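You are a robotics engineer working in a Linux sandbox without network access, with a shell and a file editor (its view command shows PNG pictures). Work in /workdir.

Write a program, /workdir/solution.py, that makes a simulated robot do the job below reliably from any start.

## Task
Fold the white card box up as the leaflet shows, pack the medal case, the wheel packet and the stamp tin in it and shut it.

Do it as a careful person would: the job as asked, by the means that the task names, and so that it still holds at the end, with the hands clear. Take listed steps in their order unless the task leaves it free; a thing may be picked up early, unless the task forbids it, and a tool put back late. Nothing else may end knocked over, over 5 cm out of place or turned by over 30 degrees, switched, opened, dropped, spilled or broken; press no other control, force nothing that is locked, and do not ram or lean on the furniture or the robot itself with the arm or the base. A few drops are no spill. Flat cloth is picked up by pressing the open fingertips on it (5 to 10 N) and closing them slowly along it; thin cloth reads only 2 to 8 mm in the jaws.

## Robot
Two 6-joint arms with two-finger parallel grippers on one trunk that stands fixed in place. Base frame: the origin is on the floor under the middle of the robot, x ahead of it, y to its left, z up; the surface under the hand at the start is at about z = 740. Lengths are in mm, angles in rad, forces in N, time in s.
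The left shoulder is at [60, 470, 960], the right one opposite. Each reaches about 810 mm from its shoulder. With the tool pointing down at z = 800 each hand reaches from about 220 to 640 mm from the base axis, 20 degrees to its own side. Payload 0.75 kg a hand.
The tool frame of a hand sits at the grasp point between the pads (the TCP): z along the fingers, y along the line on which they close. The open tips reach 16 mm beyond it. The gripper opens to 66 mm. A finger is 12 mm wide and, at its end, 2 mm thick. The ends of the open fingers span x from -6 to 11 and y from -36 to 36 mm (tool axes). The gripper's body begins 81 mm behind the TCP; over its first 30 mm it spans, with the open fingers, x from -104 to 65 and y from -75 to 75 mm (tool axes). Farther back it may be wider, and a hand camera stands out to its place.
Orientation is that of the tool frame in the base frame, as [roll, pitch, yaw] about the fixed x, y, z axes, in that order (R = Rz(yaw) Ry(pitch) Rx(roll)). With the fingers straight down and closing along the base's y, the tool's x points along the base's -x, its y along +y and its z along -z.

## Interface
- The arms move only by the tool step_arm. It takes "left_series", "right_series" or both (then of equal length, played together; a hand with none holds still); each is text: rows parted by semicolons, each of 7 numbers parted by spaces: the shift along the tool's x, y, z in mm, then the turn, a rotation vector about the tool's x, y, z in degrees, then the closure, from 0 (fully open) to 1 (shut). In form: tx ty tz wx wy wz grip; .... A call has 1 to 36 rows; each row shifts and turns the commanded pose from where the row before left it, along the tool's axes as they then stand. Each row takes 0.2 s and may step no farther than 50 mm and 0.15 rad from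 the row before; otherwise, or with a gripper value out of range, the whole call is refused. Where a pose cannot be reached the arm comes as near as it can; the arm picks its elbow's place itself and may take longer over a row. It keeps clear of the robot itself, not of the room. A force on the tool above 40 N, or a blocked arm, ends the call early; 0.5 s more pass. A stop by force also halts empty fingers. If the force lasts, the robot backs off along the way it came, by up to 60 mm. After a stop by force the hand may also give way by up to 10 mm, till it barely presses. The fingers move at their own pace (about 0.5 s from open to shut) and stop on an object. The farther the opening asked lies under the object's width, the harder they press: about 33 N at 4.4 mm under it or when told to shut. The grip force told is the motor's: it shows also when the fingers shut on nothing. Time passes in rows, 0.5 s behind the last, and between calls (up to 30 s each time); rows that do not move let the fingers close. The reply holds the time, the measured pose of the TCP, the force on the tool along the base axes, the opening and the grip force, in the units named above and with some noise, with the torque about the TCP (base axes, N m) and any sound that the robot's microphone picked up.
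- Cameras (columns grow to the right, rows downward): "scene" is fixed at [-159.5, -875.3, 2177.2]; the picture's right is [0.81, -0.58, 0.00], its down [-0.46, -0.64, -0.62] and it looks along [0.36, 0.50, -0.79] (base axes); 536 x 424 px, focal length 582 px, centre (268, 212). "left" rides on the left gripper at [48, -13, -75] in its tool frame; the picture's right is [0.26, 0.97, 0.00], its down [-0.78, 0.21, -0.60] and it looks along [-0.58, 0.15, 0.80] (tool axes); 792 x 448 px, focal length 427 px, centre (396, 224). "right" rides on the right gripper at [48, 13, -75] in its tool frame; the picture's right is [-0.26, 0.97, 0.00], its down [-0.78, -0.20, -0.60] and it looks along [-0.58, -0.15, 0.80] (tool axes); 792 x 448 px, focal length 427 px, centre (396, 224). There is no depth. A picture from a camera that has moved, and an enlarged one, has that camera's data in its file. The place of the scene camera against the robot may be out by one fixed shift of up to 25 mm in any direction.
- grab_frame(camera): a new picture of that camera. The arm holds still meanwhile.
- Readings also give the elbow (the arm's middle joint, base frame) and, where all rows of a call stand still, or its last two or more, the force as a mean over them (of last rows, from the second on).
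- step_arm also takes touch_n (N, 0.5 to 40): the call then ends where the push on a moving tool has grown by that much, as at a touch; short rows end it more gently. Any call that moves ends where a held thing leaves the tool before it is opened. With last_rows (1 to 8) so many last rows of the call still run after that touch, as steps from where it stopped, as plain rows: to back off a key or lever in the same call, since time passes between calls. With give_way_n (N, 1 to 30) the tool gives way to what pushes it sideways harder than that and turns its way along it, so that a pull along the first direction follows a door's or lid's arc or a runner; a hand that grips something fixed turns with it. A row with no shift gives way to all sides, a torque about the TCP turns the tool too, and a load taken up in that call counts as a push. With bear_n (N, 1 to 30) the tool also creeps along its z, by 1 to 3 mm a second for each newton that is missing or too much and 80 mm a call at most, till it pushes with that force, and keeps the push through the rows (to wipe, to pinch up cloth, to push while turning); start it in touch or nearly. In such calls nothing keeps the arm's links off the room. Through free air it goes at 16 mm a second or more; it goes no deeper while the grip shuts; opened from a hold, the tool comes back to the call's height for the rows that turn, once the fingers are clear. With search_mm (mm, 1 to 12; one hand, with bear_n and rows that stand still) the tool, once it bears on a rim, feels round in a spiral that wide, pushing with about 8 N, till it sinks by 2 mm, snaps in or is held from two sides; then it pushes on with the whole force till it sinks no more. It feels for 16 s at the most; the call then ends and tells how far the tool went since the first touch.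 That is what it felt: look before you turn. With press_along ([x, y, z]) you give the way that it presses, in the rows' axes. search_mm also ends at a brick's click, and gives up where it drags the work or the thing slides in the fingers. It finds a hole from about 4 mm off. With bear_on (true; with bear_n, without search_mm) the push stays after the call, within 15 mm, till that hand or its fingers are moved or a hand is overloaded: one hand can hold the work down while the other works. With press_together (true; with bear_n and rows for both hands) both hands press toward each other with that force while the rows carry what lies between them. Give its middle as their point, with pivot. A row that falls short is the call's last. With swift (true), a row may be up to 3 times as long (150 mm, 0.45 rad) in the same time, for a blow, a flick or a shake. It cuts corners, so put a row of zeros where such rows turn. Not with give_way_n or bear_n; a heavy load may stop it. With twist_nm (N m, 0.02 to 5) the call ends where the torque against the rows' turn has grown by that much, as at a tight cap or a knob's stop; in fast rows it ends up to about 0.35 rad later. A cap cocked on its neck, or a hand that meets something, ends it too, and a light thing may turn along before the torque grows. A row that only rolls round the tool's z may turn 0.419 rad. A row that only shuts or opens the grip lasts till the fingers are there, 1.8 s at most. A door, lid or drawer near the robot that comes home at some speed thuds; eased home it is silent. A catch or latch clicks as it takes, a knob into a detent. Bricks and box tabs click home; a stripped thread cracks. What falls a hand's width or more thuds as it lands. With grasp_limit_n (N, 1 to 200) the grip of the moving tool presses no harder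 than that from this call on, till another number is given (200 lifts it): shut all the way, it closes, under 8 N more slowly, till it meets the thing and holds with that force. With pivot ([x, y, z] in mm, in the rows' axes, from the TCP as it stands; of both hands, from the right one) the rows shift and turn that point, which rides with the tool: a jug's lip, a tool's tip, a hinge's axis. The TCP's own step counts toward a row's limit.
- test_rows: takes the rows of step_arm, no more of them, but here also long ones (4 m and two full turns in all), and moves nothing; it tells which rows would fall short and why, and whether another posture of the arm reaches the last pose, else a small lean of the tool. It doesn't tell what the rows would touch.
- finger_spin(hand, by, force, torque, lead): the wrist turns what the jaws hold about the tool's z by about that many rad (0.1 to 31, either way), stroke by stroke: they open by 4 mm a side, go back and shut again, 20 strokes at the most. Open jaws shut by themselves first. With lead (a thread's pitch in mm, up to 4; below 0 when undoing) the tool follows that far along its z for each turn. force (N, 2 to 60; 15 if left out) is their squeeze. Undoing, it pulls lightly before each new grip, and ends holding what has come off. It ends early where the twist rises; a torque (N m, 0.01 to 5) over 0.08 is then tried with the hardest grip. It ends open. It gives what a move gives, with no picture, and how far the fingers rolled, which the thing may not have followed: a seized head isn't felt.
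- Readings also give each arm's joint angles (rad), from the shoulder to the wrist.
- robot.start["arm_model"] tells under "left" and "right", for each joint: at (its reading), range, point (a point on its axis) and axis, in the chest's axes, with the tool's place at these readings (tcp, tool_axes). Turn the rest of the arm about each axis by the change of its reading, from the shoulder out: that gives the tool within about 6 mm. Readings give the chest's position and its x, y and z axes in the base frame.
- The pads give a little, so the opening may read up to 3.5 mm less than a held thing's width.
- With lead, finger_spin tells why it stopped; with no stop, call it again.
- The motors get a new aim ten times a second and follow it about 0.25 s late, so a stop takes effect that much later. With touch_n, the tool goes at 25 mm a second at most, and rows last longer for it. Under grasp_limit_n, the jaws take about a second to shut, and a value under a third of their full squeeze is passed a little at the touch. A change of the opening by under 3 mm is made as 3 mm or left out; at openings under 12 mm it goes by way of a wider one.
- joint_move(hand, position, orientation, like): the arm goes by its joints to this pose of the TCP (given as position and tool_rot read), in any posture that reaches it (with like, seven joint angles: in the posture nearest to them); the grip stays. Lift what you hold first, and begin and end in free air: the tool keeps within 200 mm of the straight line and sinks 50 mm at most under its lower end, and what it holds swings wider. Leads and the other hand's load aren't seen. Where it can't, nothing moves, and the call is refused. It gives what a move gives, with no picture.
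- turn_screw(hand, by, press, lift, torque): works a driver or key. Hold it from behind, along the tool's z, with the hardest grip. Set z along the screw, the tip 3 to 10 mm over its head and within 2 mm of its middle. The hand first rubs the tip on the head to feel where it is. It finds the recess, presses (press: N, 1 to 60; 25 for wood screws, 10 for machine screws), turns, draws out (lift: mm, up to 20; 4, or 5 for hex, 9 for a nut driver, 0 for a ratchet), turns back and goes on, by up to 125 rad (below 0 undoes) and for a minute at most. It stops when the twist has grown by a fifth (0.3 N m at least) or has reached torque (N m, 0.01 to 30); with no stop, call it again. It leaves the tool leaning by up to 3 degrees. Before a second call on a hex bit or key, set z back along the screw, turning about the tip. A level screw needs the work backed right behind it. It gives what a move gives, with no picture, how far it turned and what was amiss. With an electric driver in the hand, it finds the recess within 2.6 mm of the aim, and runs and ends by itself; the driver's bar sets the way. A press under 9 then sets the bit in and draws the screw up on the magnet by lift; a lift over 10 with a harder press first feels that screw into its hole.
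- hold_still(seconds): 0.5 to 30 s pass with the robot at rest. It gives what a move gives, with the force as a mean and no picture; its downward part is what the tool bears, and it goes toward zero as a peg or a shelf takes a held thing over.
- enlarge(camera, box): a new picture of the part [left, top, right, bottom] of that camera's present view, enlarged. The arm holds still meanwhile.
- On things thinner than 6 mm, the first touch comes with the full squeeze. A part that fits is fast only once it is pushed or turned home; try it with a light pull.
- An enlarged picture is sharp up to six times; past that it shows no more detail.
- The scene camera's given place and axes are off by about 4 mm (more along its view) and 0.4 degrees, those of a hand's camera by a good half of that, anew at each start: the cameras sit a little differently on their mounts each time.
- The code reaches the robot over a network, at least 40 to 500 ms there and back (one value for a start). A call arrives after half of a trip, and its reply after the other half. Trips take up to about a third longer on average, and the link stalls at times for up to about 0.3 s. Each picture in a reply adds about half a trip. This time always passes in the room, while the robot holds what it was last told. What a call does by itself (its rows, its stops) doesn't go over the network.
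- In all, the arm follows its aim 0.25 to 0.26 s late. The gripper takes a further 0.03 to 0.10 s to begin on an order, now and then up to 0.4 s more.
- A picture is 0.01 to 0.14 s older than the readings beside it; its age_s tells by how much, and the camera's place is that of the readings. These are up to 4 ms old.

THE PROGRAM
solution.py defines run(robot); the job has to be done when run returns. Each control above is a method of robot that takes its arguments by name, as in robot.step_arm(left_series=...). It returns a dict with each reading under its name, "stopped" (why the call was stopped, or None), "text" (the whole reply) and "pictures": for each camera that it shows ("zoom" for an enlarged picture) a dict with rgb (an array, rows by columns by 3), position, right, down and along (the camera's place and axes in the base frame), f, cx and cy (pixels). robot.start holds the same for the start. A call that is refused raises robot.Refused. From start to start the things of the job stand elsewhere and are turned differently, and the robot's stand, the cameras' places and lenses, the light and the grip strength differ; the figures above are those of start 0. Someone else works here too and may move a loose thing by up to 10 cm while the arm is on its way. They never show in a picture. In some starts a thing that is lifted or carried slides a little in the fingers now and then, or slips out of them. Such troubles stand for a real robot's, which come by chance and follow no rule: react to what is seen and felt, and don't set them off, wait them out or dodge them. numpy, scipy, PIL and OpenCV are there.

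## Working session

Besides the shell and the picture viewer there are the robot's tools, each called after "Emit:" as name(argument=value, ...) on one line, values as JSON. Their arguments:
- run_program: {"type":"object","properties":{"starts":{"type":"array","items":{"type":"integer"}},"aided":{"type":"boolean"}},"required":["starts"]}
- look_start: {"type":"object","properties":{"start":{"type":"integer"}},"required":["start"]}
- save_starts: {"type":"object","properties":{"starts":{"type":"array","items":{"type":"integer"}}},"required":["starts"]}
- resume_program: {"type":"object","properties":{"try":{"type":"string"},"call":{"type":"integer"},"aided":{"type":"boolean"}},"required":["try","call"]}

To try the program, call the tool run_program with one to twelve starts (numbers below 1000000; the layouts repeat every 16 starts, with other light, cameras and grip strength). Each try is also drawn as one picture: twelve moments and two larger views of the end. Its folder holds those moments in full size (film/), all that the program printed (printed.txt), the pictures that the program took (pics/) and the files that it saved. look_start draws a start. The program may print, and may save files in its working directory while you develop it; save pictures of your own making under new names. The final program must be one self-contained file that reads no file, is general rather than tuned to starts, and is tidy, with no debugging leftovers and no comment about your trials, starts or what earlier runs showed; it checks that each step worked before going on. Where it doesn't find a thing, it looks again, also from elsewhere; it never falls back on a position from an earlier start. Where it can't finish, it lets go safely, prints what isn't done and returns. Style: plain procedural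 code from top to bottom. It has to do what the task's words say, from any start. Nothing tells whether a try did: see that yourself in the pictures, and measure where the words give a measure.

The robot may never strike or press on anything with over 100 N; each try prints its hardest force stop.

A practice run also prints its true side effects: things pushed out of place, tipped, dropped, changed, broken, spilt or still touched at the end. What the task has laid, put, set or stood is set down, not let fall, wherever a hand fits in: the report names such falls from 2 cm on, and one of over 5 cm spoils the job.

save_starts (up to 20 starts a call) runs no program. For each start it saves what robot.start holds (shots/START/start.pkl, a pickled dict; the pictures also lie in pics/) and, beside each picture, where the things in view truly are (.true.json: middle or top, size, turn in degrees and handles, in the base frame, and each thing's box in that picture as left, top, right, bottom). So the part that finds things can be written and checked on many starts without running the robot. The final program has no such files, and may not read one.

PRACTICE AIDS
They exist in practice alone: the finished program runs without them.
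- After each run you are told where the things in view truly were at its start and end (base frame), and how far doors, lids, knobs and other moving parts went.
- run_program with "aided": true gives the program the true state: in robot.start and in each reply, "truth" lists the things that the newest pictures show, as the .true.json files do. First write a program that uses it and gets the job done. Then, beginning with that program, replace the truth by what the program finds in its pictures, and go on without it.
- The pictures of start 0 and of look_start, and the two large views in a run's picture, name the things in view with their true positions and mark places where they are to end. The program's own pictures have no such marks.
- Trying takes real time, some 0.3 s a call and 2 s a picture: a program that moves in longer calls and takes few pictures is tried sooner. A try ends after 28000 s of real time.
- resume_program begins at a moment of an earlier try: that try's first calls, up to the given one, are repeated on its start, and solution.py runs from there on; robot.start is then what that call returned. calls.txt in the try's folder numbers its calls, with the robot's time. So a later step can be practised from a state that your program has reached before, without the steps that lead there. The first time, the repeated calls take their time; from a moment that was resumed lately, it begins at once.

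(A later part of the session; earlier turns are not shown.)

View /workdir/pics/s.png

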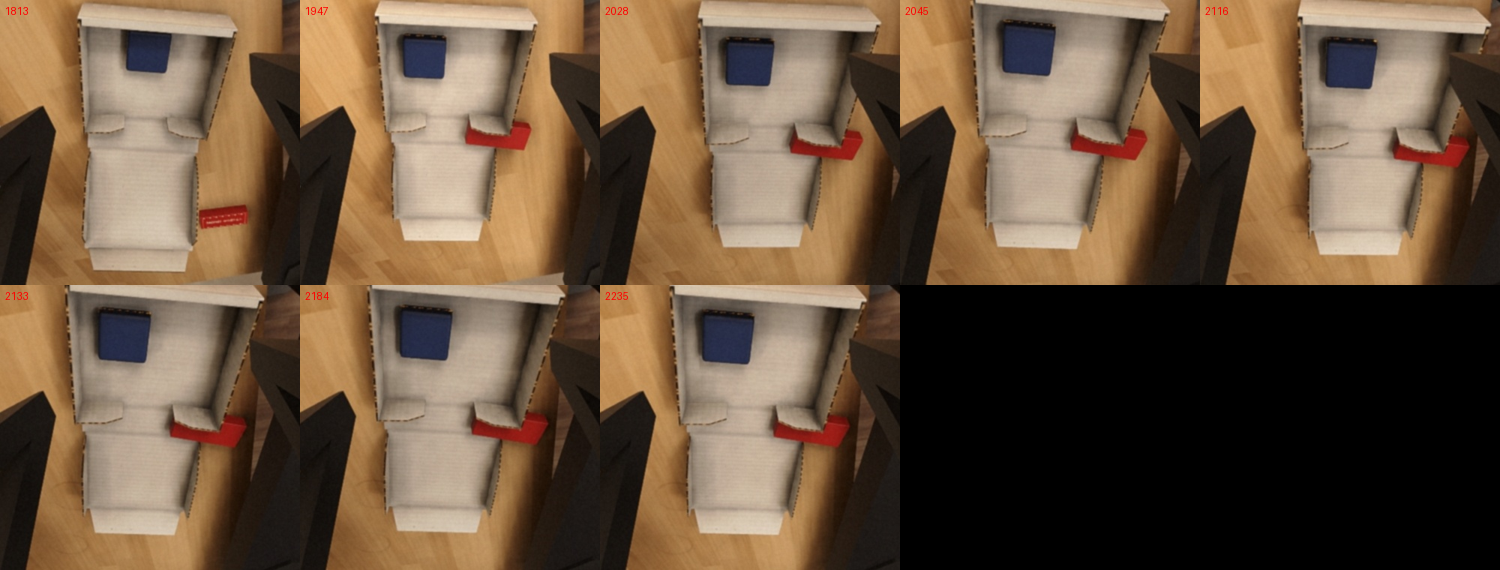

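```bash
cd /workdir; python3 - <<'E'
def sub(f,a,b,n=1):
    s=open(f).read(); assert s.count(a)==n,(f,a,s.count(a)); open(f,'w').write(s.replace(a,b))
f='src/h_skills.py'
sub(f,'''def draw_good(name, goal):
    """Draw a good to the point goal with the finger tips on its top."""
''','''def draw_good(name, goal, spots=()):
    """Draw a good to the point goal with the finger tips on its top, the card being held down at one of the spots."""
''')
sub(f,'''    _, hand, T, _ = cheapest(plan_pair(each, options, steps, ()) for each in HANDS)
    state['goods'][name] = place
    if T is None:
        raise Trouble('the %s is out of reach' % name)
    park(other_hand(hand))
''','''    cost, hand, T, hold = cheapest(plan_pair(each, options[k::8], steps, spots) for each in HANDS for k in range(8))
    state['goods'][name] = place
    if cost == np.inf:
        raise Trouble('the %s is out of reach' % name)
    if hold:
        park(hand)
        press(other_hand(hand), hold)
    else:
        park(other_hand(hand))
''')
sub(f,"for tilt, heading, turn in product(range(0, 51, 10), range(0, 360, 45), (90, 270))]","for tilt, turn, heading in product(range(0, 51, 10), (90, 270), range(0, 360, 45))]")
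sub(f,'''    state['goods'][name] = vec(*goal[:2], *place[2:])
    seek_good(name)
''','''    state['goods'][name] = vec(*goal[:2], *place[2:])
    if hold:
        unpress()
    seek_good(name)
''')
sub(f,"        draw_good(name, middle + way)\n","        draw_good(name, middle + way, [(x, y) for y in (40, -40, 108) for x in (-45, 0, 45)])\n")
E
cd tool; ./mk.py lib; sed -i 's/park travel move trim look/park travel move trim look press unpress/; s/range(14)/range(8)/' t5.py; python3 - <<'E'
s=open('t5.py').read()
s=s.replace("rng=np","""_ch=lib.cheapest; DC=[]
def ch(p):
    r=_ch(p)
    if sys._getframe(1).f_code.co_name=='draw_good': DC.append((round(min(r[0],99)),r[3] and r[3][0]))
    return r
import sys; lib.cheapest=ch
rng=np""",1).replace("print(T)","print(T,DC)")
open('t5.py','w').write(s)
E
time ./py t5.py | grep -v "high none\|flat hard"
```

```text
7.5372560024261475 [(13, (-45, -40)), (3, (0, -40)), (3, (0, -40)), (5, (0, 40)), (6, (0, 108)), (10, (0, 40)), (7, (45, -40)), (13, (-45, 108)), (9, (0, -40)), (2, (0, 40)), (9, (-45, -40)), (5, None), (3, (0, -40)), (3, (0, -40)), (3, (0, -40)), (7, (-45, 40)), (4, (0, 40)), (3, (-45, 40)), (8, (-45, 108)), (8, (45, 108)), (11, (-45, -40)), (3, (0, -40)), (2, (0, 40)), (15, (-45, 108)), (7, (0, 108)), (3, (0, -40)), (6, (0, 108)), (3, (0, -40)), (4, None), (4, (-45, -40)), (3, (0, -40)), (2, (0, 40))]
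drawn hard start115 m [-118.0, 199.0] 103 292 18
drawn hard start50/ m [129.0, 25.0] 99 537 22
drawn hard start52/ m [-114.0, 113.0] 36 294 18
drawn hard start53/ s [137.0, -19.0] 150 546 20
drawn hard start57/ m [-41.0, -125.0] 167 391 20
drawn hard start57/ w [123.0, 18.0] 78 262 19
flat none start50/ w [-123.0, 30.0] 77 285 99
high hard start57/ s [-23.0, 285.0] 75 463 24
real	3m44.049s
user	3m39.143s
sys	0m0.191s
```

```bash
cd /workdir; python3 - <<'E'
f='src/h_skills.py'; s=open(f).read()
a=s.index('def draw_good'); b=s.index('def draw_out')
s=s[:a]+'''def draw_good(name, goal, spots=()):
    """Draw a good to the point goal with the finger tips on its top, the card being held down at one of the spots."""
    place = state['goods'].pop(name)
    way = np.append(goal[:2] - place[:2], 0)

    def options(heading):
        return [(0.1 * tilt, axes(lean(tilt, level(heading)), level(heading + turn)))
                for tilt in range(0, 51, 10) for turn in (90, 270)]

    def pose(T, part, height, push=0.0):
        tip = place[:3] + part * way + (GOODS[name][2] + height) * UP - lowest_corner(T)
        return tip - TIP * T[:, 2], T, 20.0, push * (0.4 * part * way / max(10, np.linalg.norm(way)) - UP)

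    def steps(T):
        return [(pose(T, part, height), [card_shape({})]) for part, height in ((0, 0), (1, 0), (1, 60))]

    cost, hand, T, hold = cheapest(plan_pair(each, options(heading), steps, spots)
                                   for each in HANDS for heading in range(0, 360, 45))
    state['goods'][name] = place
    if cost == np.inf:
        raise Trouble('the %s is out of reach' % name)
    park(hand if hold else other_hand(hand))
    if hold:
        press(other_hand(hand), hold)
    travel(hand, pose(T, 0 if hold else 1, 60))
    move(hand, pose(T, 0, 12))
    trim(hand)
    move(hand, pose(T, 0, 0), pose(T, 0, 0, 5), pose(T, 1, 0, 5), pose(T, 1, 60), step=5)
    state['goods'][name] = vec(*goal[:2], *place[2:])
    if hold:
        unpress()
    seek_good(name)


'''+s[b:]
open(f,'w').write(s)
E
cd tool; ./mk.py from=90:109:22 x=x_drop.py "drops={'w':60,'s':-14}"
```

```text
resume 090_start109 ['489', '1750.7', 's', 'hold_still'] 1750.7
```

Emit:
resume_program(try="090_start109", call=489, aided=true)

```text
start 109: the program ran to its end; ended at 2464 s after 324 calls; force stops 1, the hardest at 40 N; side effects: sale stamps was dropped, not set down; stamp tin was let fall 5 cm into its place; picture: runs/110_start109/film.png
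truly, at the start (base frame, mm): white card box middle [376.0, -172.0, 741.0], turned 5.0 degrees; medal case middle [518.0, -361.0, 750.0], turned 62.0 degrees; white card box inside top [376.0, -170.0, 743.0], turned 5.0 degrees; wheel packet middle [274.0, 363.0, 750.0], turned -178.0 degrees; stamp tin middle [433.0, -456.0, 749.0], turned 171.0 degrees; white card box left front ear middle [276.0, -288.0, 741.0], turned to -0.0 degrees (shut 90.0, open 0.0); white card box wall top middle [388.0, -304.0, 741.0], turned to -0.0 degrees (shut 90.0, open 0.0); white card box inner wall middle [390.0, -331.0, 741.0], turned to 0.0 degrees (shut 90.0, open 0.0); white card box front wall middle [385.0, -277.0, 741.0], turned to -0.0 degrees (shut 90.0, open 0.0); white card box left lid wing middle [257.0, 28.0, 741.0], turned to 0.0 degrees (shut 90.0, open 0.0); white card box lid middle [358.0, 34.0, 741.0], turned to 0.0 degrees (shut 90.0, open 0.0); white card box left side middle [266.0, -181.0, 741.0], turned to 0.0 degrees (shut 90.0, open 0.0); white card box left back ear middle [257.0, -77.0, 741.0], turned to 0.0 degrees (shut 90.0, open 0.0); white card box lid flap middle [349.0, 129.0, 741.0], turned to 0.0 degrees (shut 90.0, open 0.0); white card box back wall middle [367.0, -66.0, 741.0], turned to -0.0 degrees (shut 90.0, open 0.0); white card box right front ear middle [496.0, -269.0, 741.0], turned to -0.0 degrees (shut 90.0, open 0.0)
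truly, at the end (base frame, mm): white card box middle [384.0, 4.0, 741.0], turned -11.0 degrees; medal case middle [415.0, -19.0, 753.0], turned 78.0 degrees; white card box inside top [384.0, 6.0, 743.0], turned -11.0 degrees; wheel packet middle [362.0, 52.0, 753.0], turned 168.0 degrees; stamp tin middle [357.0, -47.0, 766.0], turned 158.0 degrees; white card box lid flap middle [437.0, 287.0, 792.0], turned to 51.4 degrees (shut 90.0, open 0.0); white card box left lid wing middle [342.0, 219.0, 778.0], turned to 93.2 degrees (shut 90.0, open 0.0); white card box lid middle [422.0, 205.0, 759.0], turned to 8.3 degrees (shut 90.0, open 0.0); white card box right lid wing middle [503.0, 189.0, 778.0], turned to 88.8 degrees (shut 90.0, open 0.0); white card box left back ear middle [340.0, 98.0, 766.0], turned to 77.4 degrees (shut 90.0, open 0.0); white card box back wall middle [404.0, 108.0, 743.0], turned to 3.0 degrees (shut 90.0, open 0.0); white card box wall top middle [369.0, -73.0, 790.0], turned to 83.9 degrees (shut 90.0, open 0.0)
truly, parts that move: white card box left front ear turns from 90 (shut) to 0 (open) degrees: -0 at the start, -0 to 89.6 on the way, 89.6 at the end; white card box wall top turns from 90 (shut) to 0 (open) degrees: -0 at the start, -0 to 83.9 on the way, 83.9 at the end; white card box inner wall turns from 90 (shut) to 0 (open) degrees: 0 at the start, 0 to 98.6 on the way, 95.2 at the end; white card box front wall turns from 90 (shut) to 0 (open) degrees: -0 at the start, -0 to 89.5 on the way, 89.4 at the end; white card box left lid wing turns from 90 (shut) to 0 (open) degrees: 0 at the start, 0 to 93.2 on the way, 93.2 at the end; white card box lid turns from 90 (shut) to 0 (open) degrees: 0 at the start, 0 to 14.8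 on the way, 8.3 at the end; white card box left side turns from 90 (shut) to 0 (open) degrees: 0 at the start, 0 to 89 on the way, 89 at the end; white card box left back ear turns from 90 (shut) to 0 (open) degrees: 0 at the start, 0 to 95.1 on the way, 77.4 at the end
```

```bash
cd /workdir; cp solution_101.py solution.py; cat runs/110_start109/brief.txt; tool/fm.sh 110; sed -n '/^#23/,$p' runs/110_start109/log.txt | grep -v " 6[56]\.[0-9] |" | head -60 | cut -c1-130
```

```text
#22 pack the medal case t=1752   (medal case off [-5.  1. -1.])  > x=382 y=24 yaw=-11 TRUE l:15
#23 pack the wheel packet t=1820 Trying to pack the wheel packet: DROPPED.
  > b=3 y=18
 fallen [315. 132. 755.] slopes [ 1.  6. 84.]   (wheel packet off [-2.  6.  5.])  (wheel packet off [ 3. -3. -1.])  > b=0
Trying to pack the wheel packet: the wheel packet is out of reach.
  > 
 fallen [300. 132. 753.] slopes [ 3. -2. 86.]    !stop t=2029 stopped in row 8 (right hand): the force on the tool passed its limit at 40 N (the readings are from after the
Trying to pack the wheel packet: stopped in row 8 (right hand): the force on the tool passed its limit at 40 N (the readings are from after the stop); the commanded pose is now the measured one.
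  > fl=50 x=379 y=11
 fallen [298. 128. 756.] slopes [ 4. -1. 86.]   (wheel packet off [ 2. -4. -3.])  > 
  (wheel packet off [3. 1. 0.])  > l=12 be-=78 x=384 y=7
#24 pack the stamp tin t=2186 Trying to pack the stamp tin: DROPPED.
  >  TRUE l:8
 fallen [360. -45. 773.] slopes [ -6. -69.  20.] Trying to pack the stamp tin: the stamp tin is out of reach.
  >  TRUE l:8
 fallen [358. -45. 774.] slopes [ 4. 72. 18.] Trying to pack the stamp tin: the stamp tin is out of reach.
  >  TRUE l:8
 fallen [359. -45. 774.] slopes [ 6. 72. 17.] Trying to pack the stamp tin: the stamp tin is out of reach.
  >  TRUE l:8
 fallen [359. -45. 773.] slopes [ 5. 72. 17.] Trying to pack the stamp tin: the stamp tin is out of reach.
  >  TRUE l:8
Stopped: could not pack the stamp tin. Not done: packing the goods, shutting the box.
end t=2464 real 1428
#23 pack the wheel packet t=1820 
    1840 l[-177 313 5] e[-1 -1 0] 39.3 |
    1843 l[-177 313 21] e[-1 1 -1] 39.3 |
    1850 l[-79 140 175] e[-4 0 0] 39.3 |
Trying to pack the wheel packet: DROPPED.
  > b=3 y=18
 fallen [315. 132. 755.] slopes [1. 6. 84.]
  (wheel packet off [-2. 6. 5.])
    1928 r[-45 -38 110] e[1 1 1] 30.4 |
    1932 r[-45 -38 14] e[-1 2 1] 30.4 |
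    1934 r[-45 -38 3] e[-1 -1 0] 30.4 F24 |
    1938 l[-88 105 80] e[-2 2 -1] 20.1 |
    1940 l[-88 105 32] e[-1 0 -1] 20.1 |
    1944 l[-107 101 80] e[-1 -1 1] 20.1 | b=1
    1949 r[-45 -38 113] e[-1 -2 -2] 30.4 |
  (wheel packet off [3. -3. -1.])
  > b=0
Trying to pack the wheel packet: the wheel packet is out of reach.
  > 
 fallen [300. 132. 753.] slopes [3. -2. 86.]
    2024 r[-46 -38 110] e[-1 -1 -1] 7.3 |
    2027 r[-46 -38 14] e[1 0 1] 7.3 |
   !stop t=2029 stopped in row 8 (right hand): the force on the tool passed its limit at 40 N (the readings are from after the
    2029 r[-47 -37 4] e[0 0 0] 6.9 | t=84 dy=-1
Trying to pack the wheel packet: stopped in row 8 (right hand): the force on the tool passed its limit at 40 N (the readings are f
    2030 r[-47 -37 4] e[0 1 1] 28.7 | dx=-4 dy=-7
    2032 r[-45 -42 38] e[1 5 11] 28.7 |
    2035 r[-42 -47 88] e[2 4 10] 28.7 |
  > fl=50 x=379 y=11
    2081 r[-124 -14 175] e[1 0 2] 65.7 F22 |
 fallen [298. 128. 756.] slopes [4. -1. 86.]
    2100 r[-46 -38 110] e[0 1 3] 8.9 |
    2103 r[-46 -38 14] e[0 0 1] 8.9 |
    2105 r[-46 -38 3] e[0 2 0] 8.6 F26 |
    2109 l[-95 100 80] e[-1 0 1] 19.8 |
    2111 l[-95 100 32] e[0 -1 1] 19.8 |
    2116 l[-115 95 80] e[0 -2 1] 19.8 | dy=-2
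    2120 r[-46 -38 113] e[1 -1 0] 8.9 |
  (wheel packet off [2. -4. -3.])
  > 
  (wheel packet off [3. 1. 0.])
    2158 l[-108 96 7] e[-2 2 -1] 39.3 |
    2163 l[-108 96 73] e[-2 0 0] 39.3 | b=3
    2168 l[-19 33 66] e[-2 0 -1] 39.3 |
    2169 l[-22 42 66] e[1 0 1] 39.3 |
    2172 l[-22 42 20] e[2 2 0] 39.3 | be-=89
    2173 l[-22 42 10] e[0 1 0] 39.3 | be-=80
    2174 l[-22 42 10] e[0 1 0] 46.2 | be-=74
    2176 l[-22 42 85] e[-1 0 2] 46.2 | be-=77
  > l=12 be-=78 x=384 y=7
#24 pack the stamp tin t=2186 
    2207 r[136 -442 6] e[-2 0 -3] 45.5 |
    2211 r[136 -442 32] e[-2 1 0] 45.5 |
    2221 r[-12 -66 75] e[-1 -3 -4] 45.5 |
Trying to pack the stamp tin: DROPPED.
  > TRUE l:8
 fallen [360. -45. 773.] slopes [-6. -69. 20.]
Trying to pack the stamp tin: the stamp tin is out of reach.
  > TRUE l:8
 fallen [358. -45. 774.] slopes [4. 72. 18.]
```

View /workdir/pics/s.png

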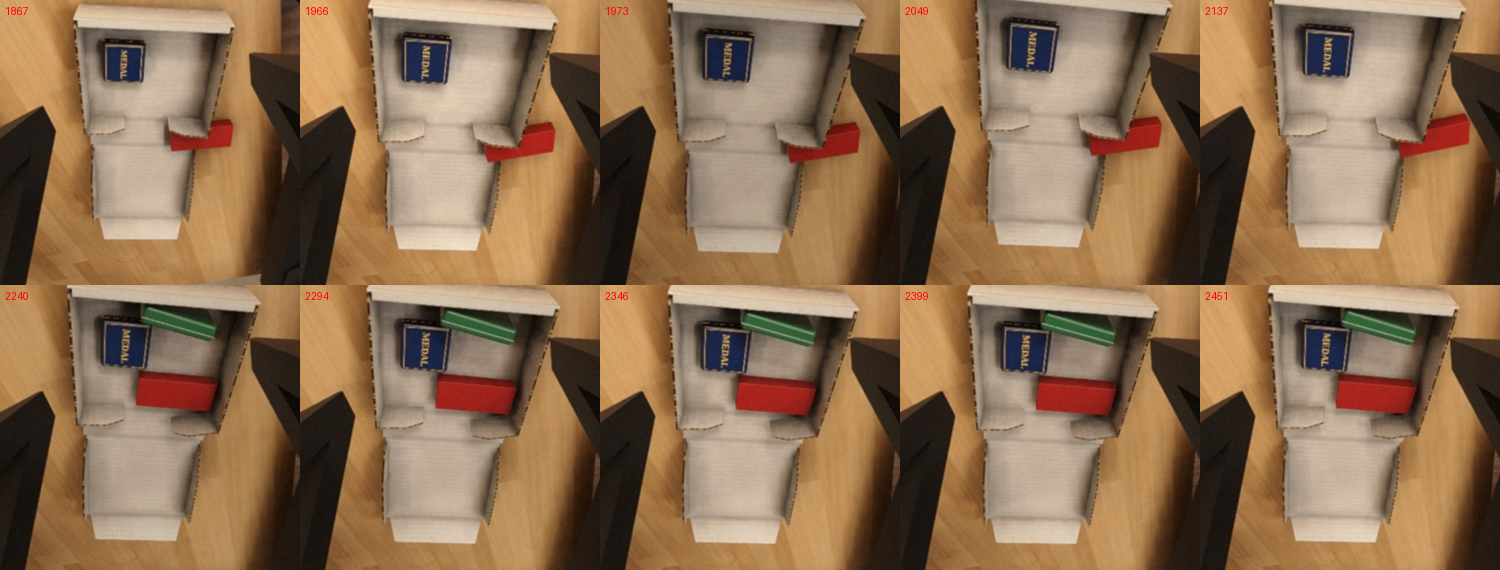

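```bash
cd /workdir; python3 - <<'E'
import glob,re,numpy as np
D=[]
for f in sorted(glob.glob('runs/08[2-9]*/log.txt')+glob.glob('runs/09*/log.txt')+glob.glob('runs/1*/log.txt')):
    L=[re.match(r'\s+\d+ [lr]\[(-?\d+) (-?\d+) (-?\d+)\] e\[.*?\] ([\d.]+) ',l) for l in open(f)]
    L=[[float(x) for x in m.groups()] for m in L if m]
    for a,b,c,d in zip(L,L[1:],L[2:],L[3:]):
        if 38<a[3]<56 and abs(a[3]-d[3])<.3 and a[2]==b[2] and a[2]>50 and c[2]<26 and d[2]<c[2] and abs(a[0])<60: D.append((f[5:17],a[3],b[0]-a[0],b[1]-a[1]))
A=np.array([d[1:] for d in D]); print(len(A),np.percentile(np.abs(A[:,1:]),[50,90,100],axis=0).T)
print([d for d in D if abs(d[3])>3 or abs(d[2])>8])
E
ls runs/110_start109/pics | tail -60 | grep png | tr '\n' ' '; grep -n " 216[789]\." runs/110_start109/calls.txt | cut -c1-80
```

```text
78 [[ 3.  7. 11.]
 [ 1.  6. 16.]]
[('082_start17/', 53.6, -9.0, 1.0), ('082_start19/', 39.4, -2.0, 8.0), ('082_start23/', 39.2, 5.0, -4.0), ('082_start28/', 39.1, 0.0, 11.0), ('082_start31/', 39.2, 0.0, 16.0), ('088_start48/', 39.2, -1.0, 8.0), ('088_start61/', 45.3, -1.0, -5.0), ('088_start72/', 39.2, -4.0, 5.0), ('088_start72/', 45.5, -2.0, -5.0), ('090_start108', 39.3, -2.0, 6.0), ('090_start109', 39.3, -3.0, 5.0), ('090_start110', 39.1, -1.0, 6.0), ('090_start111', 39.1, -3.0, 7.0), ('090_start115', 39.0, -2.0, 8.0), ('108_start109', 42.2, 8.0, -4.0), ('110_start109', 53.5, -11.0, 0.0), ('110_start109', 39.3, -3.0, 9.0)]
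773_left.png 778_right.png 781_right.png 784_right.png 791_left.png 792_right.png 796_left.png 799_left.png 802_left.png 806_right.png 809_right.png 812_right.png 819_left.png 820_right.png 824_left.png 827_left.png 830_left.png 834_right.png 837_right.png 840_right.png 848_left.png 849_right.png 853_left.png 856_left.png 859_left.png 863_right.png 866_right.png 869_right.png 876_left.png 877_right.png 667:667 2168.1 s step_arm
668:668 2168.2 s grab_frame
669:669 2169.4 s step_arm
```

```bash
cd /workdir/tool; cat > t6.py <<'E'
from vis import *
import glob
for d in sorted(glob.glob('/workdir/runs/08[28]*')+glob.glob('/workdir/runs/090*')):
    fs=sorted(glob.glob(d+'/state_*'),key=lambda f:int(f.split('_')[-1][:-4]))
    state.update(pickle.load(open(fs[-1],'rb'))); R,o=box_frame(state['box'])
    if 'wheel side' not in state: state['wheel side']=1
    print(d[14:].replace('start',''),*[((state['goods'][n][:3]-o)@R)[:2].round().astype(int).tolist() for n in GOODS],end=' | ')
E
./py t6.py
```

```text
082_17 [37, -22] [-21, 35] [-33, -25] | 082_19 [37, -19] [-20, 41] [-33, -26] | 082_20 [106, -48] [194, 389] [-70, -443] | 082_21 [-249, -514] [213, 254] [-347, -448] | 082_23 [-48, 23] [21, -35] [33, 33] | 082_26 [43, -22] [-22, 33] [-33, -23] | 082_28 [40, -20] [-22, 44] [-31, -25] | 082_30 [36, -17] [-18, 34] [-32, -25] | 082_31 [40, -22] [-20, 52] [-30, -24] | 082_40 [40, -22] [-21, 34] [-31, -26] | 088_48 [40, -21] [-17, 49] [-25, -19] | 088_50 [39, -20] [-24, 36] [-33, -23] | 088_52 [41, -20] [-15, 34] [-35, -24] | 088_53 [36, -20] [-25, 35] [-34, -25] | 088_54 [42, -21] [-22, 34] [-34, -20] | 088_57 [-41, 24] [26, -30] [33, 28] | 088_59 [40, -21] [-17, 35] [-33, -27] | 088_61 [44, -16] [-22, 35] [-31, -27] | 088_62 [41, -20] [-20, 36] [-34, -21] | 088_72 [43, -19] [-21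, 41] [-30, -28] | 090_108 [40, -17] [-22, 41] [-30, -24] | 090_109 [43, -19] [-23, 39] [-32, -24] | 090_110 [39, -19] [-17, 38] [-37, -29] | 090_111 [41, -20] [-16, 41] [-25, -23] | 090_115 [43, -21] [-17, 42] [-32, -27] | 090_99 [41, -22] [-23, 38] [-33, -23] | 
```

View /workdir/runs/110_start109/pics/737_left.png

```text
The path /workdir/runs/110_start109/pics/737_left.png does not exist. Please provide a valid path.
```

```bash
cd /workdir; python3 - <<'E'
def sub(f,a,b,n=1):
    s=open(f).read(); assert s.count(a)==n,(f,a,s.count(a)); open(f,'w').write(s.replace(a,b))
f='src/h_skills.py'
sub(f,'''            end = end - np.append((seen - expected)[:2], [0, 0])
''','''            sliding = np.append(unit(np.cross(UP, pose[1][:, 1])), 0)
            end = end - (seen - expected) @ sliding * sliding
''')
sub(f,"        state['goods'][name] = place + np.append(way, 0)\n","        state['goods'][name] = place + np.append(0.7 * way, 0)\n")
sub(f,"for distance in (20, 40, 60) for heading","for distance in (25, 45, 65) for heading")
sub(f,"[(x, y) for y in (40, -40, 108) for x in (-45, 0, 45)]","[(x, y) for y in (40, -25, 108) for x in (0, -35, 35)]")
sub(f,"        press(other_hand(hand), hold)\n    travel(hand, pose(T","        press(other_hand(hand), hold, 12)\n    travel(hand, pose(T")
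s=open(f).read()
a=s.index('def plan_righting'); b=s.index('def right_good')
s=s[:a]+'''def loose_grasps(name, Q, middle):
    """Ways to grasp a good that has these axes and this middle: a price, the axis that is gripped, and the pose."""
    size = GOODS[name]
    for k, roll, tilt, bank, aside in product(np.flatnonzero((size < 60) & (np.abs(Q[2]) < 0.8)), (1, -1),
                                              range(-45, 46, 15), (0, 15, -15), (0, 0.3, -0.3)):
        T = axes(Q[2, k] * Q[:, k] - UP, roll * Q[:, k]) @ rot_x(np.radians(bank)) @ rot_y(np.radians(tilt))
        shift, depth = aside * Q[:, int(k == 0)], 11 - 0.35 / np.max(np.abs(T[:, 2] @ Q) / size)
        pose = middle + size[0] * shift + (depth - TIP) * T[:, 2] - 3 * T[:, 0], T, min(66, size[k] + 14), NO_PUSH
        if abs(shift[2]) < 0.15 and (k == 2 or not bank) and not card_in_jaws(pose, size[k]):
            yield 8 * abs(Q[2, k]) + 0.05 * abs(tilt) + 0.3 * abs(bank) + 2 * (k == 2) + 20 * abs(aside), k, pose


def plan_righting(hand, name, Q, middle, spots):
    """Plan to grasp a good across any two faces and to put it at one of the spots, flat or so that it tips over flat."""
    size, shapes, options = GOODS[name], [card_shape({})], []
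    for price, k, start in loose_grasps(name, Q, middle):
        normal = start[1][:, 1] if k == 2 else Q[:, 2]
        normal = normal * np.copysign(1, normal[2])
        righted = rot((np.arccos(min(1, normal[2])) - 0.85 * (k == 2)) * unit(np.cross(normal + 1e-6 * X, UP)))
        for turn, spot in product(range(0, 360, 45), spots[spots[:, 1] * SIDE[hand] > 0][:40:8]):
            E = rot_z(np.radians(turn)) @ righted
            end = spot + (np.abs(E @ Q)[2] @ size / 2 + 1) * UP + E @ (start[0] - middle), E @ start[1], size[k] + 6, NO_PUSH
            options.append((price, (size[k], start, end)))
    return plan_pair(hand, options, lambda each: [(raised(each[k], height), shapes)
                                                  for k, height in ((1, 0), (1, 70), (2, 70), (2, 0))], ())


'''+s[b:]
open(f,'w').write(s)
E
cd tool; ./mk.py lib; cat > t4.py <<'E'
from vis import *
import glob,time,sys,lib,inspect
src=inspect.getsource(find_fallen)
for f in sorted(glob.glob('/workdir/runs/1*/fallen_*.pkl')):
    if not any(k in f for k in '1852 2027 1851 2082 108_ 109_start109/fallen_18 110_start109/fallen_22 110_start109/fallen_23'.split()): continue
    print(f[14:17],f[-8:-4],end=' ')
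    for g in map(float,sys.argv[1:]):
        exec(src.replace("- 100 * max(0","- %f * x[2] * sum((c[2]>0).sum() for c in clues) - 100 * max(0"%g),lib.__dict__)
        state.update(pickle.load(open('/workdir/runs/090_start109/state_22.pkl','rb')))
        d=pickle.load(open(f,'rb')); state.update({k:d[k] for k in('errors','box','folds','sight','goods','table','leaflet','way')})
        name=d['name']; r=lib.find_fallen([unslim(v) for v in d['views']],name)
        if not r: continue
        Q,m=r; spots=free_spots(name,state['box']); del state['goods'][name]; t=time.time()
        c,h,o,_=cheapest(plan_righting(each,name,Q,m,spots) for each in HANDS); R,og=box_frame(state['box'])
        print(name[0],m.round(),np.degrees(np.arcsin(Q[2])).round(),round(c,1),o and (int(o[0]),((tips(o[1])-og)@R).round().tolist(),(o[1][1][:,2]@R).round(1).tolist()),round(time.time()-t),end=' | ')
    print()
E
./py t4.py 0 0.002
```

```text
105 1852 m [442. -38. 797.] [ 3.  5. 84.] 1.3 (54, [71.0, -44.0, 54.0], [-0.1, 0.3, -1.0]) 0 | m [443. -39. 796.] [-3. -4. 85.] 1.3 (54, [72.0, -45.0, 53.0], [-0.0, 0.3, -1.0]) 0 | 
105 2027 w [318. 129. 766.] [ 0. 80. 10.] 9.7 (20, [-108.0, 97.0, 29.0], [0.0, 0.2, -1.0]) 0 | w [319. 129. 765.] [ 1. 81.  9.] 9.7 (20, [-107.0, 96.0, 29.0], [0.0, 0.2, -1.0]) 0 | 
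107 1851 m [445. -41. 797.] [-3. -5. 84.] 1.3 (54, [74.0, -46.0, 54.0], [-0.1, 0.3, -1.0]) 0 | m [445. -41. 796.] [-5.  1. 85.] 1.1 (54, [74.0, -46.0, 53.0], [-0.0, 0.3, -1.0]) 0 | 
107 2082 w [315. 132. 756.] [ 3.  4. 85.] 7.1 (40, [-111.0, 99.0, 11.0], [-0.0, 0.1, -1.0]) 0 | w [315. 132. 756.] [-1. -2. 88.] 6.5 (40, [-111.0, 99.0, 11.0], [-0.0, 0.0, -1.0]) 0 | 
108 1851 m [452. -51. 797.] [ 0.  7. 83.] 1.0 (54, [83.0, -55.0, 54.0], [-0.0, 0.3, -1.0]) 0 | m [452. -51. 796.] [ 3. -6. 84.] 1.3 (54, [83.0, -55.0, 53.0], [0.0, 0.3, -1.0]) 0 | 
108 2022 w [329. 133. 767.] [ 0. 47. 43.] 19.2 (20, [-100.0, 98.0, 31.0], [0.2, 0.5, -0.9]) 1 | w [329. 133. 767.] [ 0. 47. 43.] 19.2 (20, [-100.0, 98.0, 31.0], [0.2, 0.5, -0.9]) 1 | 
108 2183 w [ 275. -215.  757.] [ 2.  1. 88.] 33.6 (40, [-101.0, 99.0, 12.0], [-0.0, 0.0, -1.0]) 0 | w [ 275. -215.  757.] [ 2.  1. 88.] 33.6 (40, [-101.0, 99.0, 12.0], [-0.0, 0.0, -1.0]) 0 | 
108 2245 w [ 289. -163.  754.] [-1.  3. 87.] 9.7 (40, [-52.0, 120.0, 12.0], [-0.5, -0.0, -0.9]) 0 | w [ 290. -163.  754.] [-1.  3. 87.] 9.5 (40, [-46.0, 121.0, 9.0], [-0.5, -0.0, -0.9]) 0 | 
109 1851 m [382. -13. 751.] [ 4.  0. 86.] 1.5 (54, [7.0, -32.0, 9.0], [-0.1, 0.3, -1.0]) 0 | m [382. -13. 751.] [-2.  0. 88.] 0.9 (54, [8.0, -32.0, 8.0], [0.0, 0.3, -1.0]) 0 | 
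110 2279 s [360. -45. 773.] [ -6. -69.  20.] inf None 0 | s [360. -44. 772.] [ -6. -69.  20.] inf None 0 | 
110 2332 s [358. -45. 774.] [ 4. 72. 18.] inf None 0 | s [359. -44. 771.] [ 5. 74. 15.] inf None 0 | 
110 2384 s [359. -45. 774.] [ 6. 72. 17.] inf None 0 | s [360. -45. 771.] [ 4. 72. 17.] inf None 0 | 
```

```bash
cd /workdir; python3 - <<'E'
def sub(f,a,b,n=1):
    s=open(f).read(); assert s.count(a)==n,(f,a,s.count(a)); open(f,'w').write(s.replace(a,b))
f='src/h_skills.py'; s=open(f).read()
a=s.index('def meets_wall'); b=s.index('def plan_good')
s=s[:a]+'''def wall_gap(points):
    """How far the nearest of these points is from card that stands upright."""
    (R, origin), (Q, t, _) = box_frame(state['box']), card_shape({})
    return gaps((points - origin) @ R, Q, t, PANEL_LOW, PANEL_HIGH)[:, np.abs(Q[:, 2, 2]) < 0.6].min(initial=99)


def card_in_jaws(pose, width):
    """Whether the fingers would catch card as they shut on a thing of this width."""
    stroke = np.linspace(width - 8, pose[2] + 6, 6) / 2
    return wall_gap(tips(pose) + list(product((-4, 1, 6, 11), (*stroke, *-stroke), (0, -12, -24, -36))) @ pose[1].T) < 2


'''+s[b:]
a=s.index('def right_good'); b=s.index('# ---------------------------------------------------------------- moving the box')
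s=s[:a]+'''def right_good(name, Q, middle):
    """Lay a good flat on the table; if no grasp fits, draw its top away from the nearest wall instead."""
    spots = free_spots(name, state['box'])
    del state['goods'][name]
    _, hand, option, _ = cheapest(plan_righting(each, name, Q, middle, spots) for each in HANDS)
    if option is None:
        top = middle + 0.5 / np.max(np.abs(Q[2]) / GOODS[name]) * UP
        state['goods'][name] = np.append(top - GOODS[name][2] * UP, 0)
        away = max(map(level, range(0, 360, 15)), key=lambda way: wall_gap([middle + 5 * way]))
        return draw_good(name, middle + 25 * away, FLOOR_SPOTS)
    width, start, end = option
    try:
        park(other_hand(hand))
        travel(hand, raised(backed(start, 40), 70))
        move(hand, backed(start, 40))
        trim(hand)
        move(hand, start, step=4)
        grasp(hand, name, width, 1.5)
        carry_good(hand, name, Q, middle, end)
        move(hand, backed(end, 0, 0.0), step=4)
        release(hand, end[2])
        move(hand, raised(pose_aimed(hand), 30), grasp_limit_n=200)
    finally:
        state['goods'][name] = vec(*tips(pose_now(hand))[:2], TABLE, 0)


def recover_good(name):
    """Look for a good that has left the fingers, and see to it that it lies flat and free."""
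    for _ in range(4):
        views = views_round(state['goods'][name][:3])
        fallen = find_fallen(views, name)
        if not fallen or block_corners(name, *fallen)[:, 2].max() < TABLE + GOODS[name][2] + 12:
            seek_good(name, views)
            draw_out(name)
            return draw_clear(name)
        right_good(name, *fallen)
        look()
    raise Trouble('the %s does not come to lie flat' % name)


'''+s[b:]
open(f,'w').write(s)
sub(f,"[(x, y) for y in (40, -25, 108) for x in (0, -35, 35)]","FLOOR_SPOTS")
sub(f,'''moving the goods

''','''moving the goods

FLOOR_SPOTS = [(x, y) for y in (40, -25, 108) for x in (0, -35, 35)]

''')
sub(f,"not any(meets_wall(body + part * way) for part in (0.3, 0.6, 1))]","min(wall_gap(body + part * way) for part in (0.3, 0.6, 1)) > 2]")
sub(f,"T, 20.0, push * (0.4","T, 12.0, push * (0.4")
sub(f,'''        unpress()
    seek_good(name)
''','''        unpress()
''')
sub(f,'''        draw_good(name, vec(280, state['goods'][name][1]))
''','''        draw_good(name, vec(280, state['goods'][name][1]))
        seek_good(name)
''')
sub(f,'''        draw_good(name, middle + way, FLOOR_SPOTS)
''','''        draw_good(name, middle + way, FLOOR_SPOTS)
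        seek_good(name)
''')
E
cd tool; ./mk.py from=110:109:24 x=x_drop.py "drops={'s':-14}"; grep -n " 218[4-7]\." ../runs/110_start109/calls.txt | cut -c1-60
```

```text
resume 110_start109 ['677', '2186.3', 's', 'hold_still'] 2186.3
676:676 2185.2 s step_arm
677:677 2186.3 s hold_still
678:678 2186.4 s grab_frame
679:679 2186.6 s grab_frame
```

```bash
cd /workdir/tool; ./mk.py from=90:109:22 x=x_drop.py "drops={'s':-14}"
```

```text
resume 090_start109 ['489', '1750.7', 's', 'hold_still'] 1750.7
```

Emit:
resume_program(try="090_start109", call=489, aided=true)

```text
start 109: the program ran to its end; ended at 3150 s after 397 calls; force stops 0; side effects: none; picture: runs/111_start109/film.png
truly, at the start (base frame, mm): white card box middle [376.0, -172.0, 741.0], turned 5.0 degrees; medal case middle [518.0, -361.0, 750.0], turned 62.0 degrees; white card box inside top [376.0, -170.0, 743.0], turned 5.0 degrees; wheel packet middle [274.0, 363.0, 750.0], turned -178.0 degrees; stamp tin middle [433.0, -456.0, 749.0], turned 171.0 degrees; white card box left front ear middle [276.0, -288.0, 741.0], turned to -0.0 degrees (shut 90.0, open 0.0); white card box wall top middle [388.0, -304.0, 741.0], turned to -0.0 degrees (shut 90.0, open 0.0); white card box inner wall middle [390.0, -331.0, 741.0], turned to 0.0 degrees (shut 90.0, open 0.0); white card box front wall middle [385.0, -277.0, 741.0], turned to -0.0 degrees (shut 90.0, open 0.0); white card box left lid wing middle [257.0, 28.0, 741.0], turned to 0.0 degrees (shut 90.0, open 0.0); white card box lid middle [358.0, 34.0, 741.0], turned to 0.0 degrees (shut 90.0, open 0.0); white card box left side middle [266.0, -181.0, 741.0], turned to 0.0 degrees (shut 90.0, open 0.0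); white card box left back ear middle [257.0, -77.0, 741.0], turned to 0.0 degrees (shut 90.0, open 0.0); white card box lid flap middle [349.0, 129.0, 741.0], turned to 0.0 degrees (shut 90.0, open 0.0); white card box back wall middle [367.0, -66.0, 741.0], turned to -0.0 degrees (shut 90.0, open 0.0); white card box right front ear middle [496.0, -269.0, 741.0], turned to -0.0 degrees (shut 90.0, open 0.0)
truly, at the end (base frame, mm): wheel packet middle [280.0, 337.0, 750.0], turned 179.0 degrees; white card box wall top middle [391.0, -114.0, 790.0], turned to 80.7 degrees (shut 90.0, open 0.0); white card box front wall middle [390.0, -117.0, 766.0], turned to 89.5 degrees (shut 90.0, open 0.0); white card box inner wall middle [392.0, -110.0, 767.0], turned to 98.3 degrees (shut 90.0, open 0.0)
truly, parts that move: white card box left front ear turns from 90 (shut) to 0 (open) degrees: -0 at the start, -0 to 90.1 on the way, 89.6 at the end; white card box wall top turns from 90 (shut) to 0 (open) degrees: -0 at the start, -0 to 80.7 on the way, 80.7 at the end; white card box inner wall turns from 90 (shut) to 0 (open) degrees: 0 at the start, 0 to 98.6 on the way, 98.3 at the end; white card box front wall turns from 90 (shut) to 0 (open) degrees: -0 at the start, -0 to 90.3 on the way, 89.5 at the end; white card box left lid wing turns from 90 (shut) to 0 (open) degrees: 0 at the start, 0 to 93.2 on the way, 92.4 at the end; white card box lid turns from 90 (shut) to 0 (open) degrees: 0 at the start, 0 to 94.9 on the way, 94.9 at the end; white card box left side turns from 90 (shut) to 0 (open) degrees: 0 at the start, 0 to 89.7 on the way, 89.6 at the end; white card box left back ear turns from 90 (shut) to 0 (open) degrees: 0 at the start, 0 to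 95 on the way, 89.4 at the end
```

```bash
cd /workdir; cp solution_101.py solution.py; cat runs/111_start109/brief.txt | cut -c1-220; tool/fm.sh 111
```

```text
#22 pack the medal case t=1752   (medal case off [ 2. -0.  5.])  (medal case off [-5.  2.  2.])  > x=382 y=24 yaw=-12 TRUE l:15
#23 pack the wheel packet t=1816   (wheel packet off [ 3. -2. -6.])  > 
#24 pack the stamp tin t=1869 Trying to pack the stamp tin: DROPPED.
  > 
 fallen [364. -29. 774.] slopes [-10. -66.  22.]   > b=39 l=6 be+=91 x=374 y=34 TRUE l:14 b:32
 fallen [360. -15. 773.] slopes [ -7. -37.  52.]   > b=6 fl=49 be+=94 x=366 y=-10
  > b=0 l=14 TRUE l:6 b:6
 fallen [519. 408. 750.] slopes [-5. -0. 85.]   (stamp tin off [ 3.  1. -0.])  >  TRUE l:6 b:6
#25 shut the lid t=2220   (wheel packet off [ 1. -5.  4.])  > l=10 x=383 y=54 yaw=-24 TRUE l:6
  > l=14 x=408 y=-13 yaw=-12 TRUE l:7 b:7
 [c36 from inf, 195 plans 211s]  > b=38
  > b=88 l=94 w+=58 w-=62 fl=68 yaw=-9 TRUE be-:90 fl:85 be+:90 w-:92 w+:89
  > x=406 y=-17 TRUE fl:85 be-:89 be+:90 w-:92 w+:89
  > y=-20 TRUE be-:89 fl:85 be+:90 w-:92
  >  TRUE be-:89 fl:85 be+:90 w-:92
  > y=-28 TRUE fl:85 be-:89 be+:90 w-:92 w+:89
  > y=-30 TRUE be-:89 fl:85 be+:90 w-:92
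  > y=-34 TRUE fl:85 be-:89 be+:90 w-:92
Stopped: could not shut the lid. Not done: shutting the box.
end t=3150 real 2817
```

View /workdir/pics/s.png

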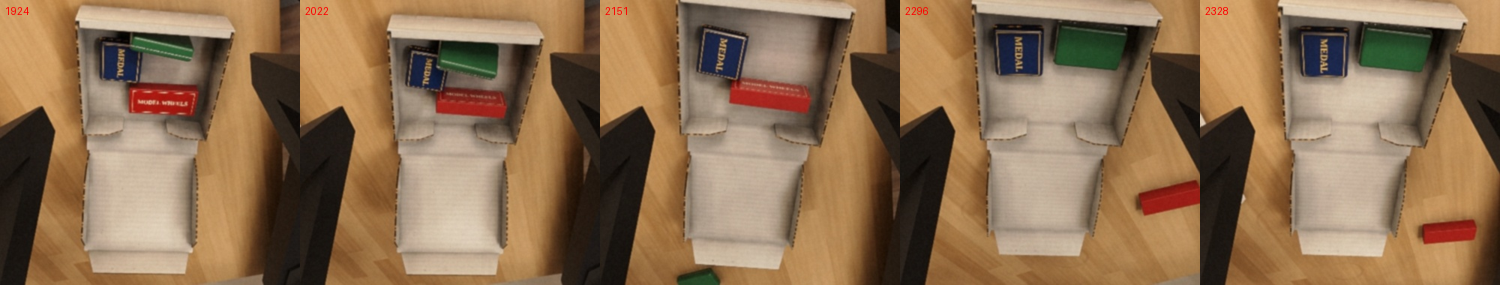

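```bash
cd /workdir; python3 - <<'E'
def sub(f,a,b,n=1):
    s=open(f).read(); assert s.count(a)==n,(f,a,s.count(a)); open(f,'w').write(s.replace(a,b))
f='src/h_skills.py'
sub(f,'''    cost, hand, T, hold = cheapest(plan_pair(each, options(heading), steps, spots)
                                   for each in HANDS for heading in range(0, 360, 45))
''','''    for held_at in (spots, ()):
        cost, hand, T, hold = cheapest(plan_pair(each, options(heading), steps, held_at)
                                       for each in HANDS for heading in range(0, 360, 45))
        if cost < EASY + 4:
            break
''')
sub(f,"with the finger tips on its top, the card being held down at one of the spots.","with the finger tips on its top, holding the card at one of the spots if one is free.")
sub(f,'''    for name in filter(in_box, GOODS):
        place = state['goods'][name]
        p, R, *_ = carried((place[:3], rot_z(place[3]), 0.0, NO_PUSH), goal)
        state['goods'][name] = np.append(p, rot_vector(R)[2])
    state['box'] = goal
''','''    shift_packed(state['box'], goal)
    state['box'] = goal
''')
sub(f,'''def in_box(name):
    return state['locked'] and overhang(name) < 12


''','')
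sub(f,'''    for name in GOODS:
        insist('put the %s aside' % name, lambda k: put_aside(name, k),
               lambda: in_box(name) or way_gaps(good_corners(name, state['goods'][name]), goal).min() > 12, 3, False, None)
''','''    def is_clear(name):
        return name in state['packed'] or way_gaps(good_corners(name, state['goods'][name]), goal).min() > 12

    for name in GOODS:
        insist('put the %s aside' % name, lambda k: put_aside(name, k), lambda: is_clear(name), 3, False, None)
''')
f='src/g_look.py'
sub(f,'''def look(hands=None, again=2):
''','''def shift_packed(before, after):
    """Note that the packed goods have gone with the box from one place to another."""
    (R0, origin0), (R1, origin1) = box_frame(before), box_frame(after)
    for name in state['packed']:
        place = state['goods'][name]
        state['goods'][name] = np.append(origin1 + R1 @ R0.T @ (place[:3] - origin0), place[3] + after[2] - before[2])


def look(hands=None, again=2):
''')
sub(f,'''        raise Trouble('the box is not to be seen')
''','''        raise Trouble('the box is not to be seen')
    shift_packed(box, state['box'])
''')
sub('src/f_motion.py','''    state.update(robot=robot, reply=robot.start, command={}, aim={}, lag={}, trim={}, push={}, holder=None,
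                 clicked=False, locked=False,
                 opening={hand: 66.0 for hand in HANDS}, box=np.zeros(3), goods={}, leaflet=[],
                 folds={name: 0.0 for name in NAMES[1:] + ['tilt']},
''','''    state.update(robot=robot, reply=robot.start, command={}, aim={}, lag={}, trim={}, push={}, holder=None,
                 opening={hand: 66.0 for hand in HANDS}, box=np.zeros(3), goods={}, packed=set(), leaflet=[],
                 folds={name: 0.0 for name in NAMES[1:] + ['tilt']}, clicked=False, locked=False,
''')
sub('tool/dbg.py',"state.setdefault('locked',state['n']>13);","state.setdefault('locked',state['n']>13); state.setdefault('packed',set());")
E
grep -n "in_box" src/*.py tool/dry.py; cd tool; ./mk.py lib; cat > t6.py <<'E'
from ev import *
for d in sorted(glob.glob('/workdir/runs/08[28]*')+glob.glob('/workdir/runs/090*')):
    b=open(d+'/brief.txt').read(); m=re.search(r'shut the lid t=(\d+)',b)
    if not m: continue
    f=[f for f in sorted(glob.glob(d+'/look_*')) if int(f[-8:-4])<=int(m.group(1))][-1]
    D,vs=load(f); state['box']=D['box'] if D['box'] is not None else state['box']; s=[]
    for n in GOODS:
        o0=overhang(n); p,q=max((find_good(v,n) for v in vs),key=lambda e:e[1]); state['goods'][n]=p
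        s.append('%.2f %d>%d'%(q,o0,overhang(n)))
    print(d[14:].replace('start',''),*s,sep='  ')
E
./py t6.py
```

```text
src/i_job.py:445:        if not in_box(name):
082_17  0.88 -13>-7  0.95 -8>-2  0.94 -6>-1
082_19  0.88 -11>-5  0.94 -10>-6  0.96 -6>-3
082_23  0.86 -1>4  0.97 -9>-6  0.94 -6>-4
082_26  0.86 -5>-4  0.95 -7>-6  0.96 -5>-2
082_28  0.87 -10>-8  0.95 -7>-3  0.94 -9>-8
082_30  0.84 -11>-10  0.95 -10>-5  0.96 -6>-3
082_31  0.86 -10>-14  0.92 -2>0  0.93 -9>-9
082_40  0.91 -9>-11  0.95 -8>-3  0.94 -9>-9
088_48  0.85 -8>-3  0.95 -6>-4  0.90 -16>-13
088_50  0.91 -11>-8  0.95 -6>0  0.96 -6>-3
088_52  0.93 -8>-6  0.96 -14>-10  0.97 -4>-2
088_53  0.86 -13>-11  0.96 -5>-1  0.96 -6>-2
088_54  0.90 -7>-4  0.96 -7>0  0.94 -6>-8
088_57  0.93 -7>-5  0.96 -4>-7  0.95 -7>-9
088_59  0.89 -10>-10  0.95 -12>-10  0.95 -7>-7
088_61  0.89 -5>-6  0.95 -8>-7  0.98 -9>-4
088_62  0.90 -9>-6  0.98 -9>-10  0.96 -6>-10
088_72  0.90 -5>-3  0.95 -10>-6  0.98 -10>-8
090_108  0.84 -10>-11  0.93 -8>-7  0.94 -9>-6
090_109  0.83 -6>7  0.98 -7>-4  0.99 -7>-2
090_110  0.85 -11>-6  0.95 -12>-5  0.95 -2>-5
090_111  0.81 -8>-2  0.96 -14>-1  0.96 -14>-5
090_115  0.85 -7>-3  0.95 -12>-5  0.97 -7>-4
090_99  0.84 -10>-11  0.95 -6>-4  0.96 -5>-1
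```

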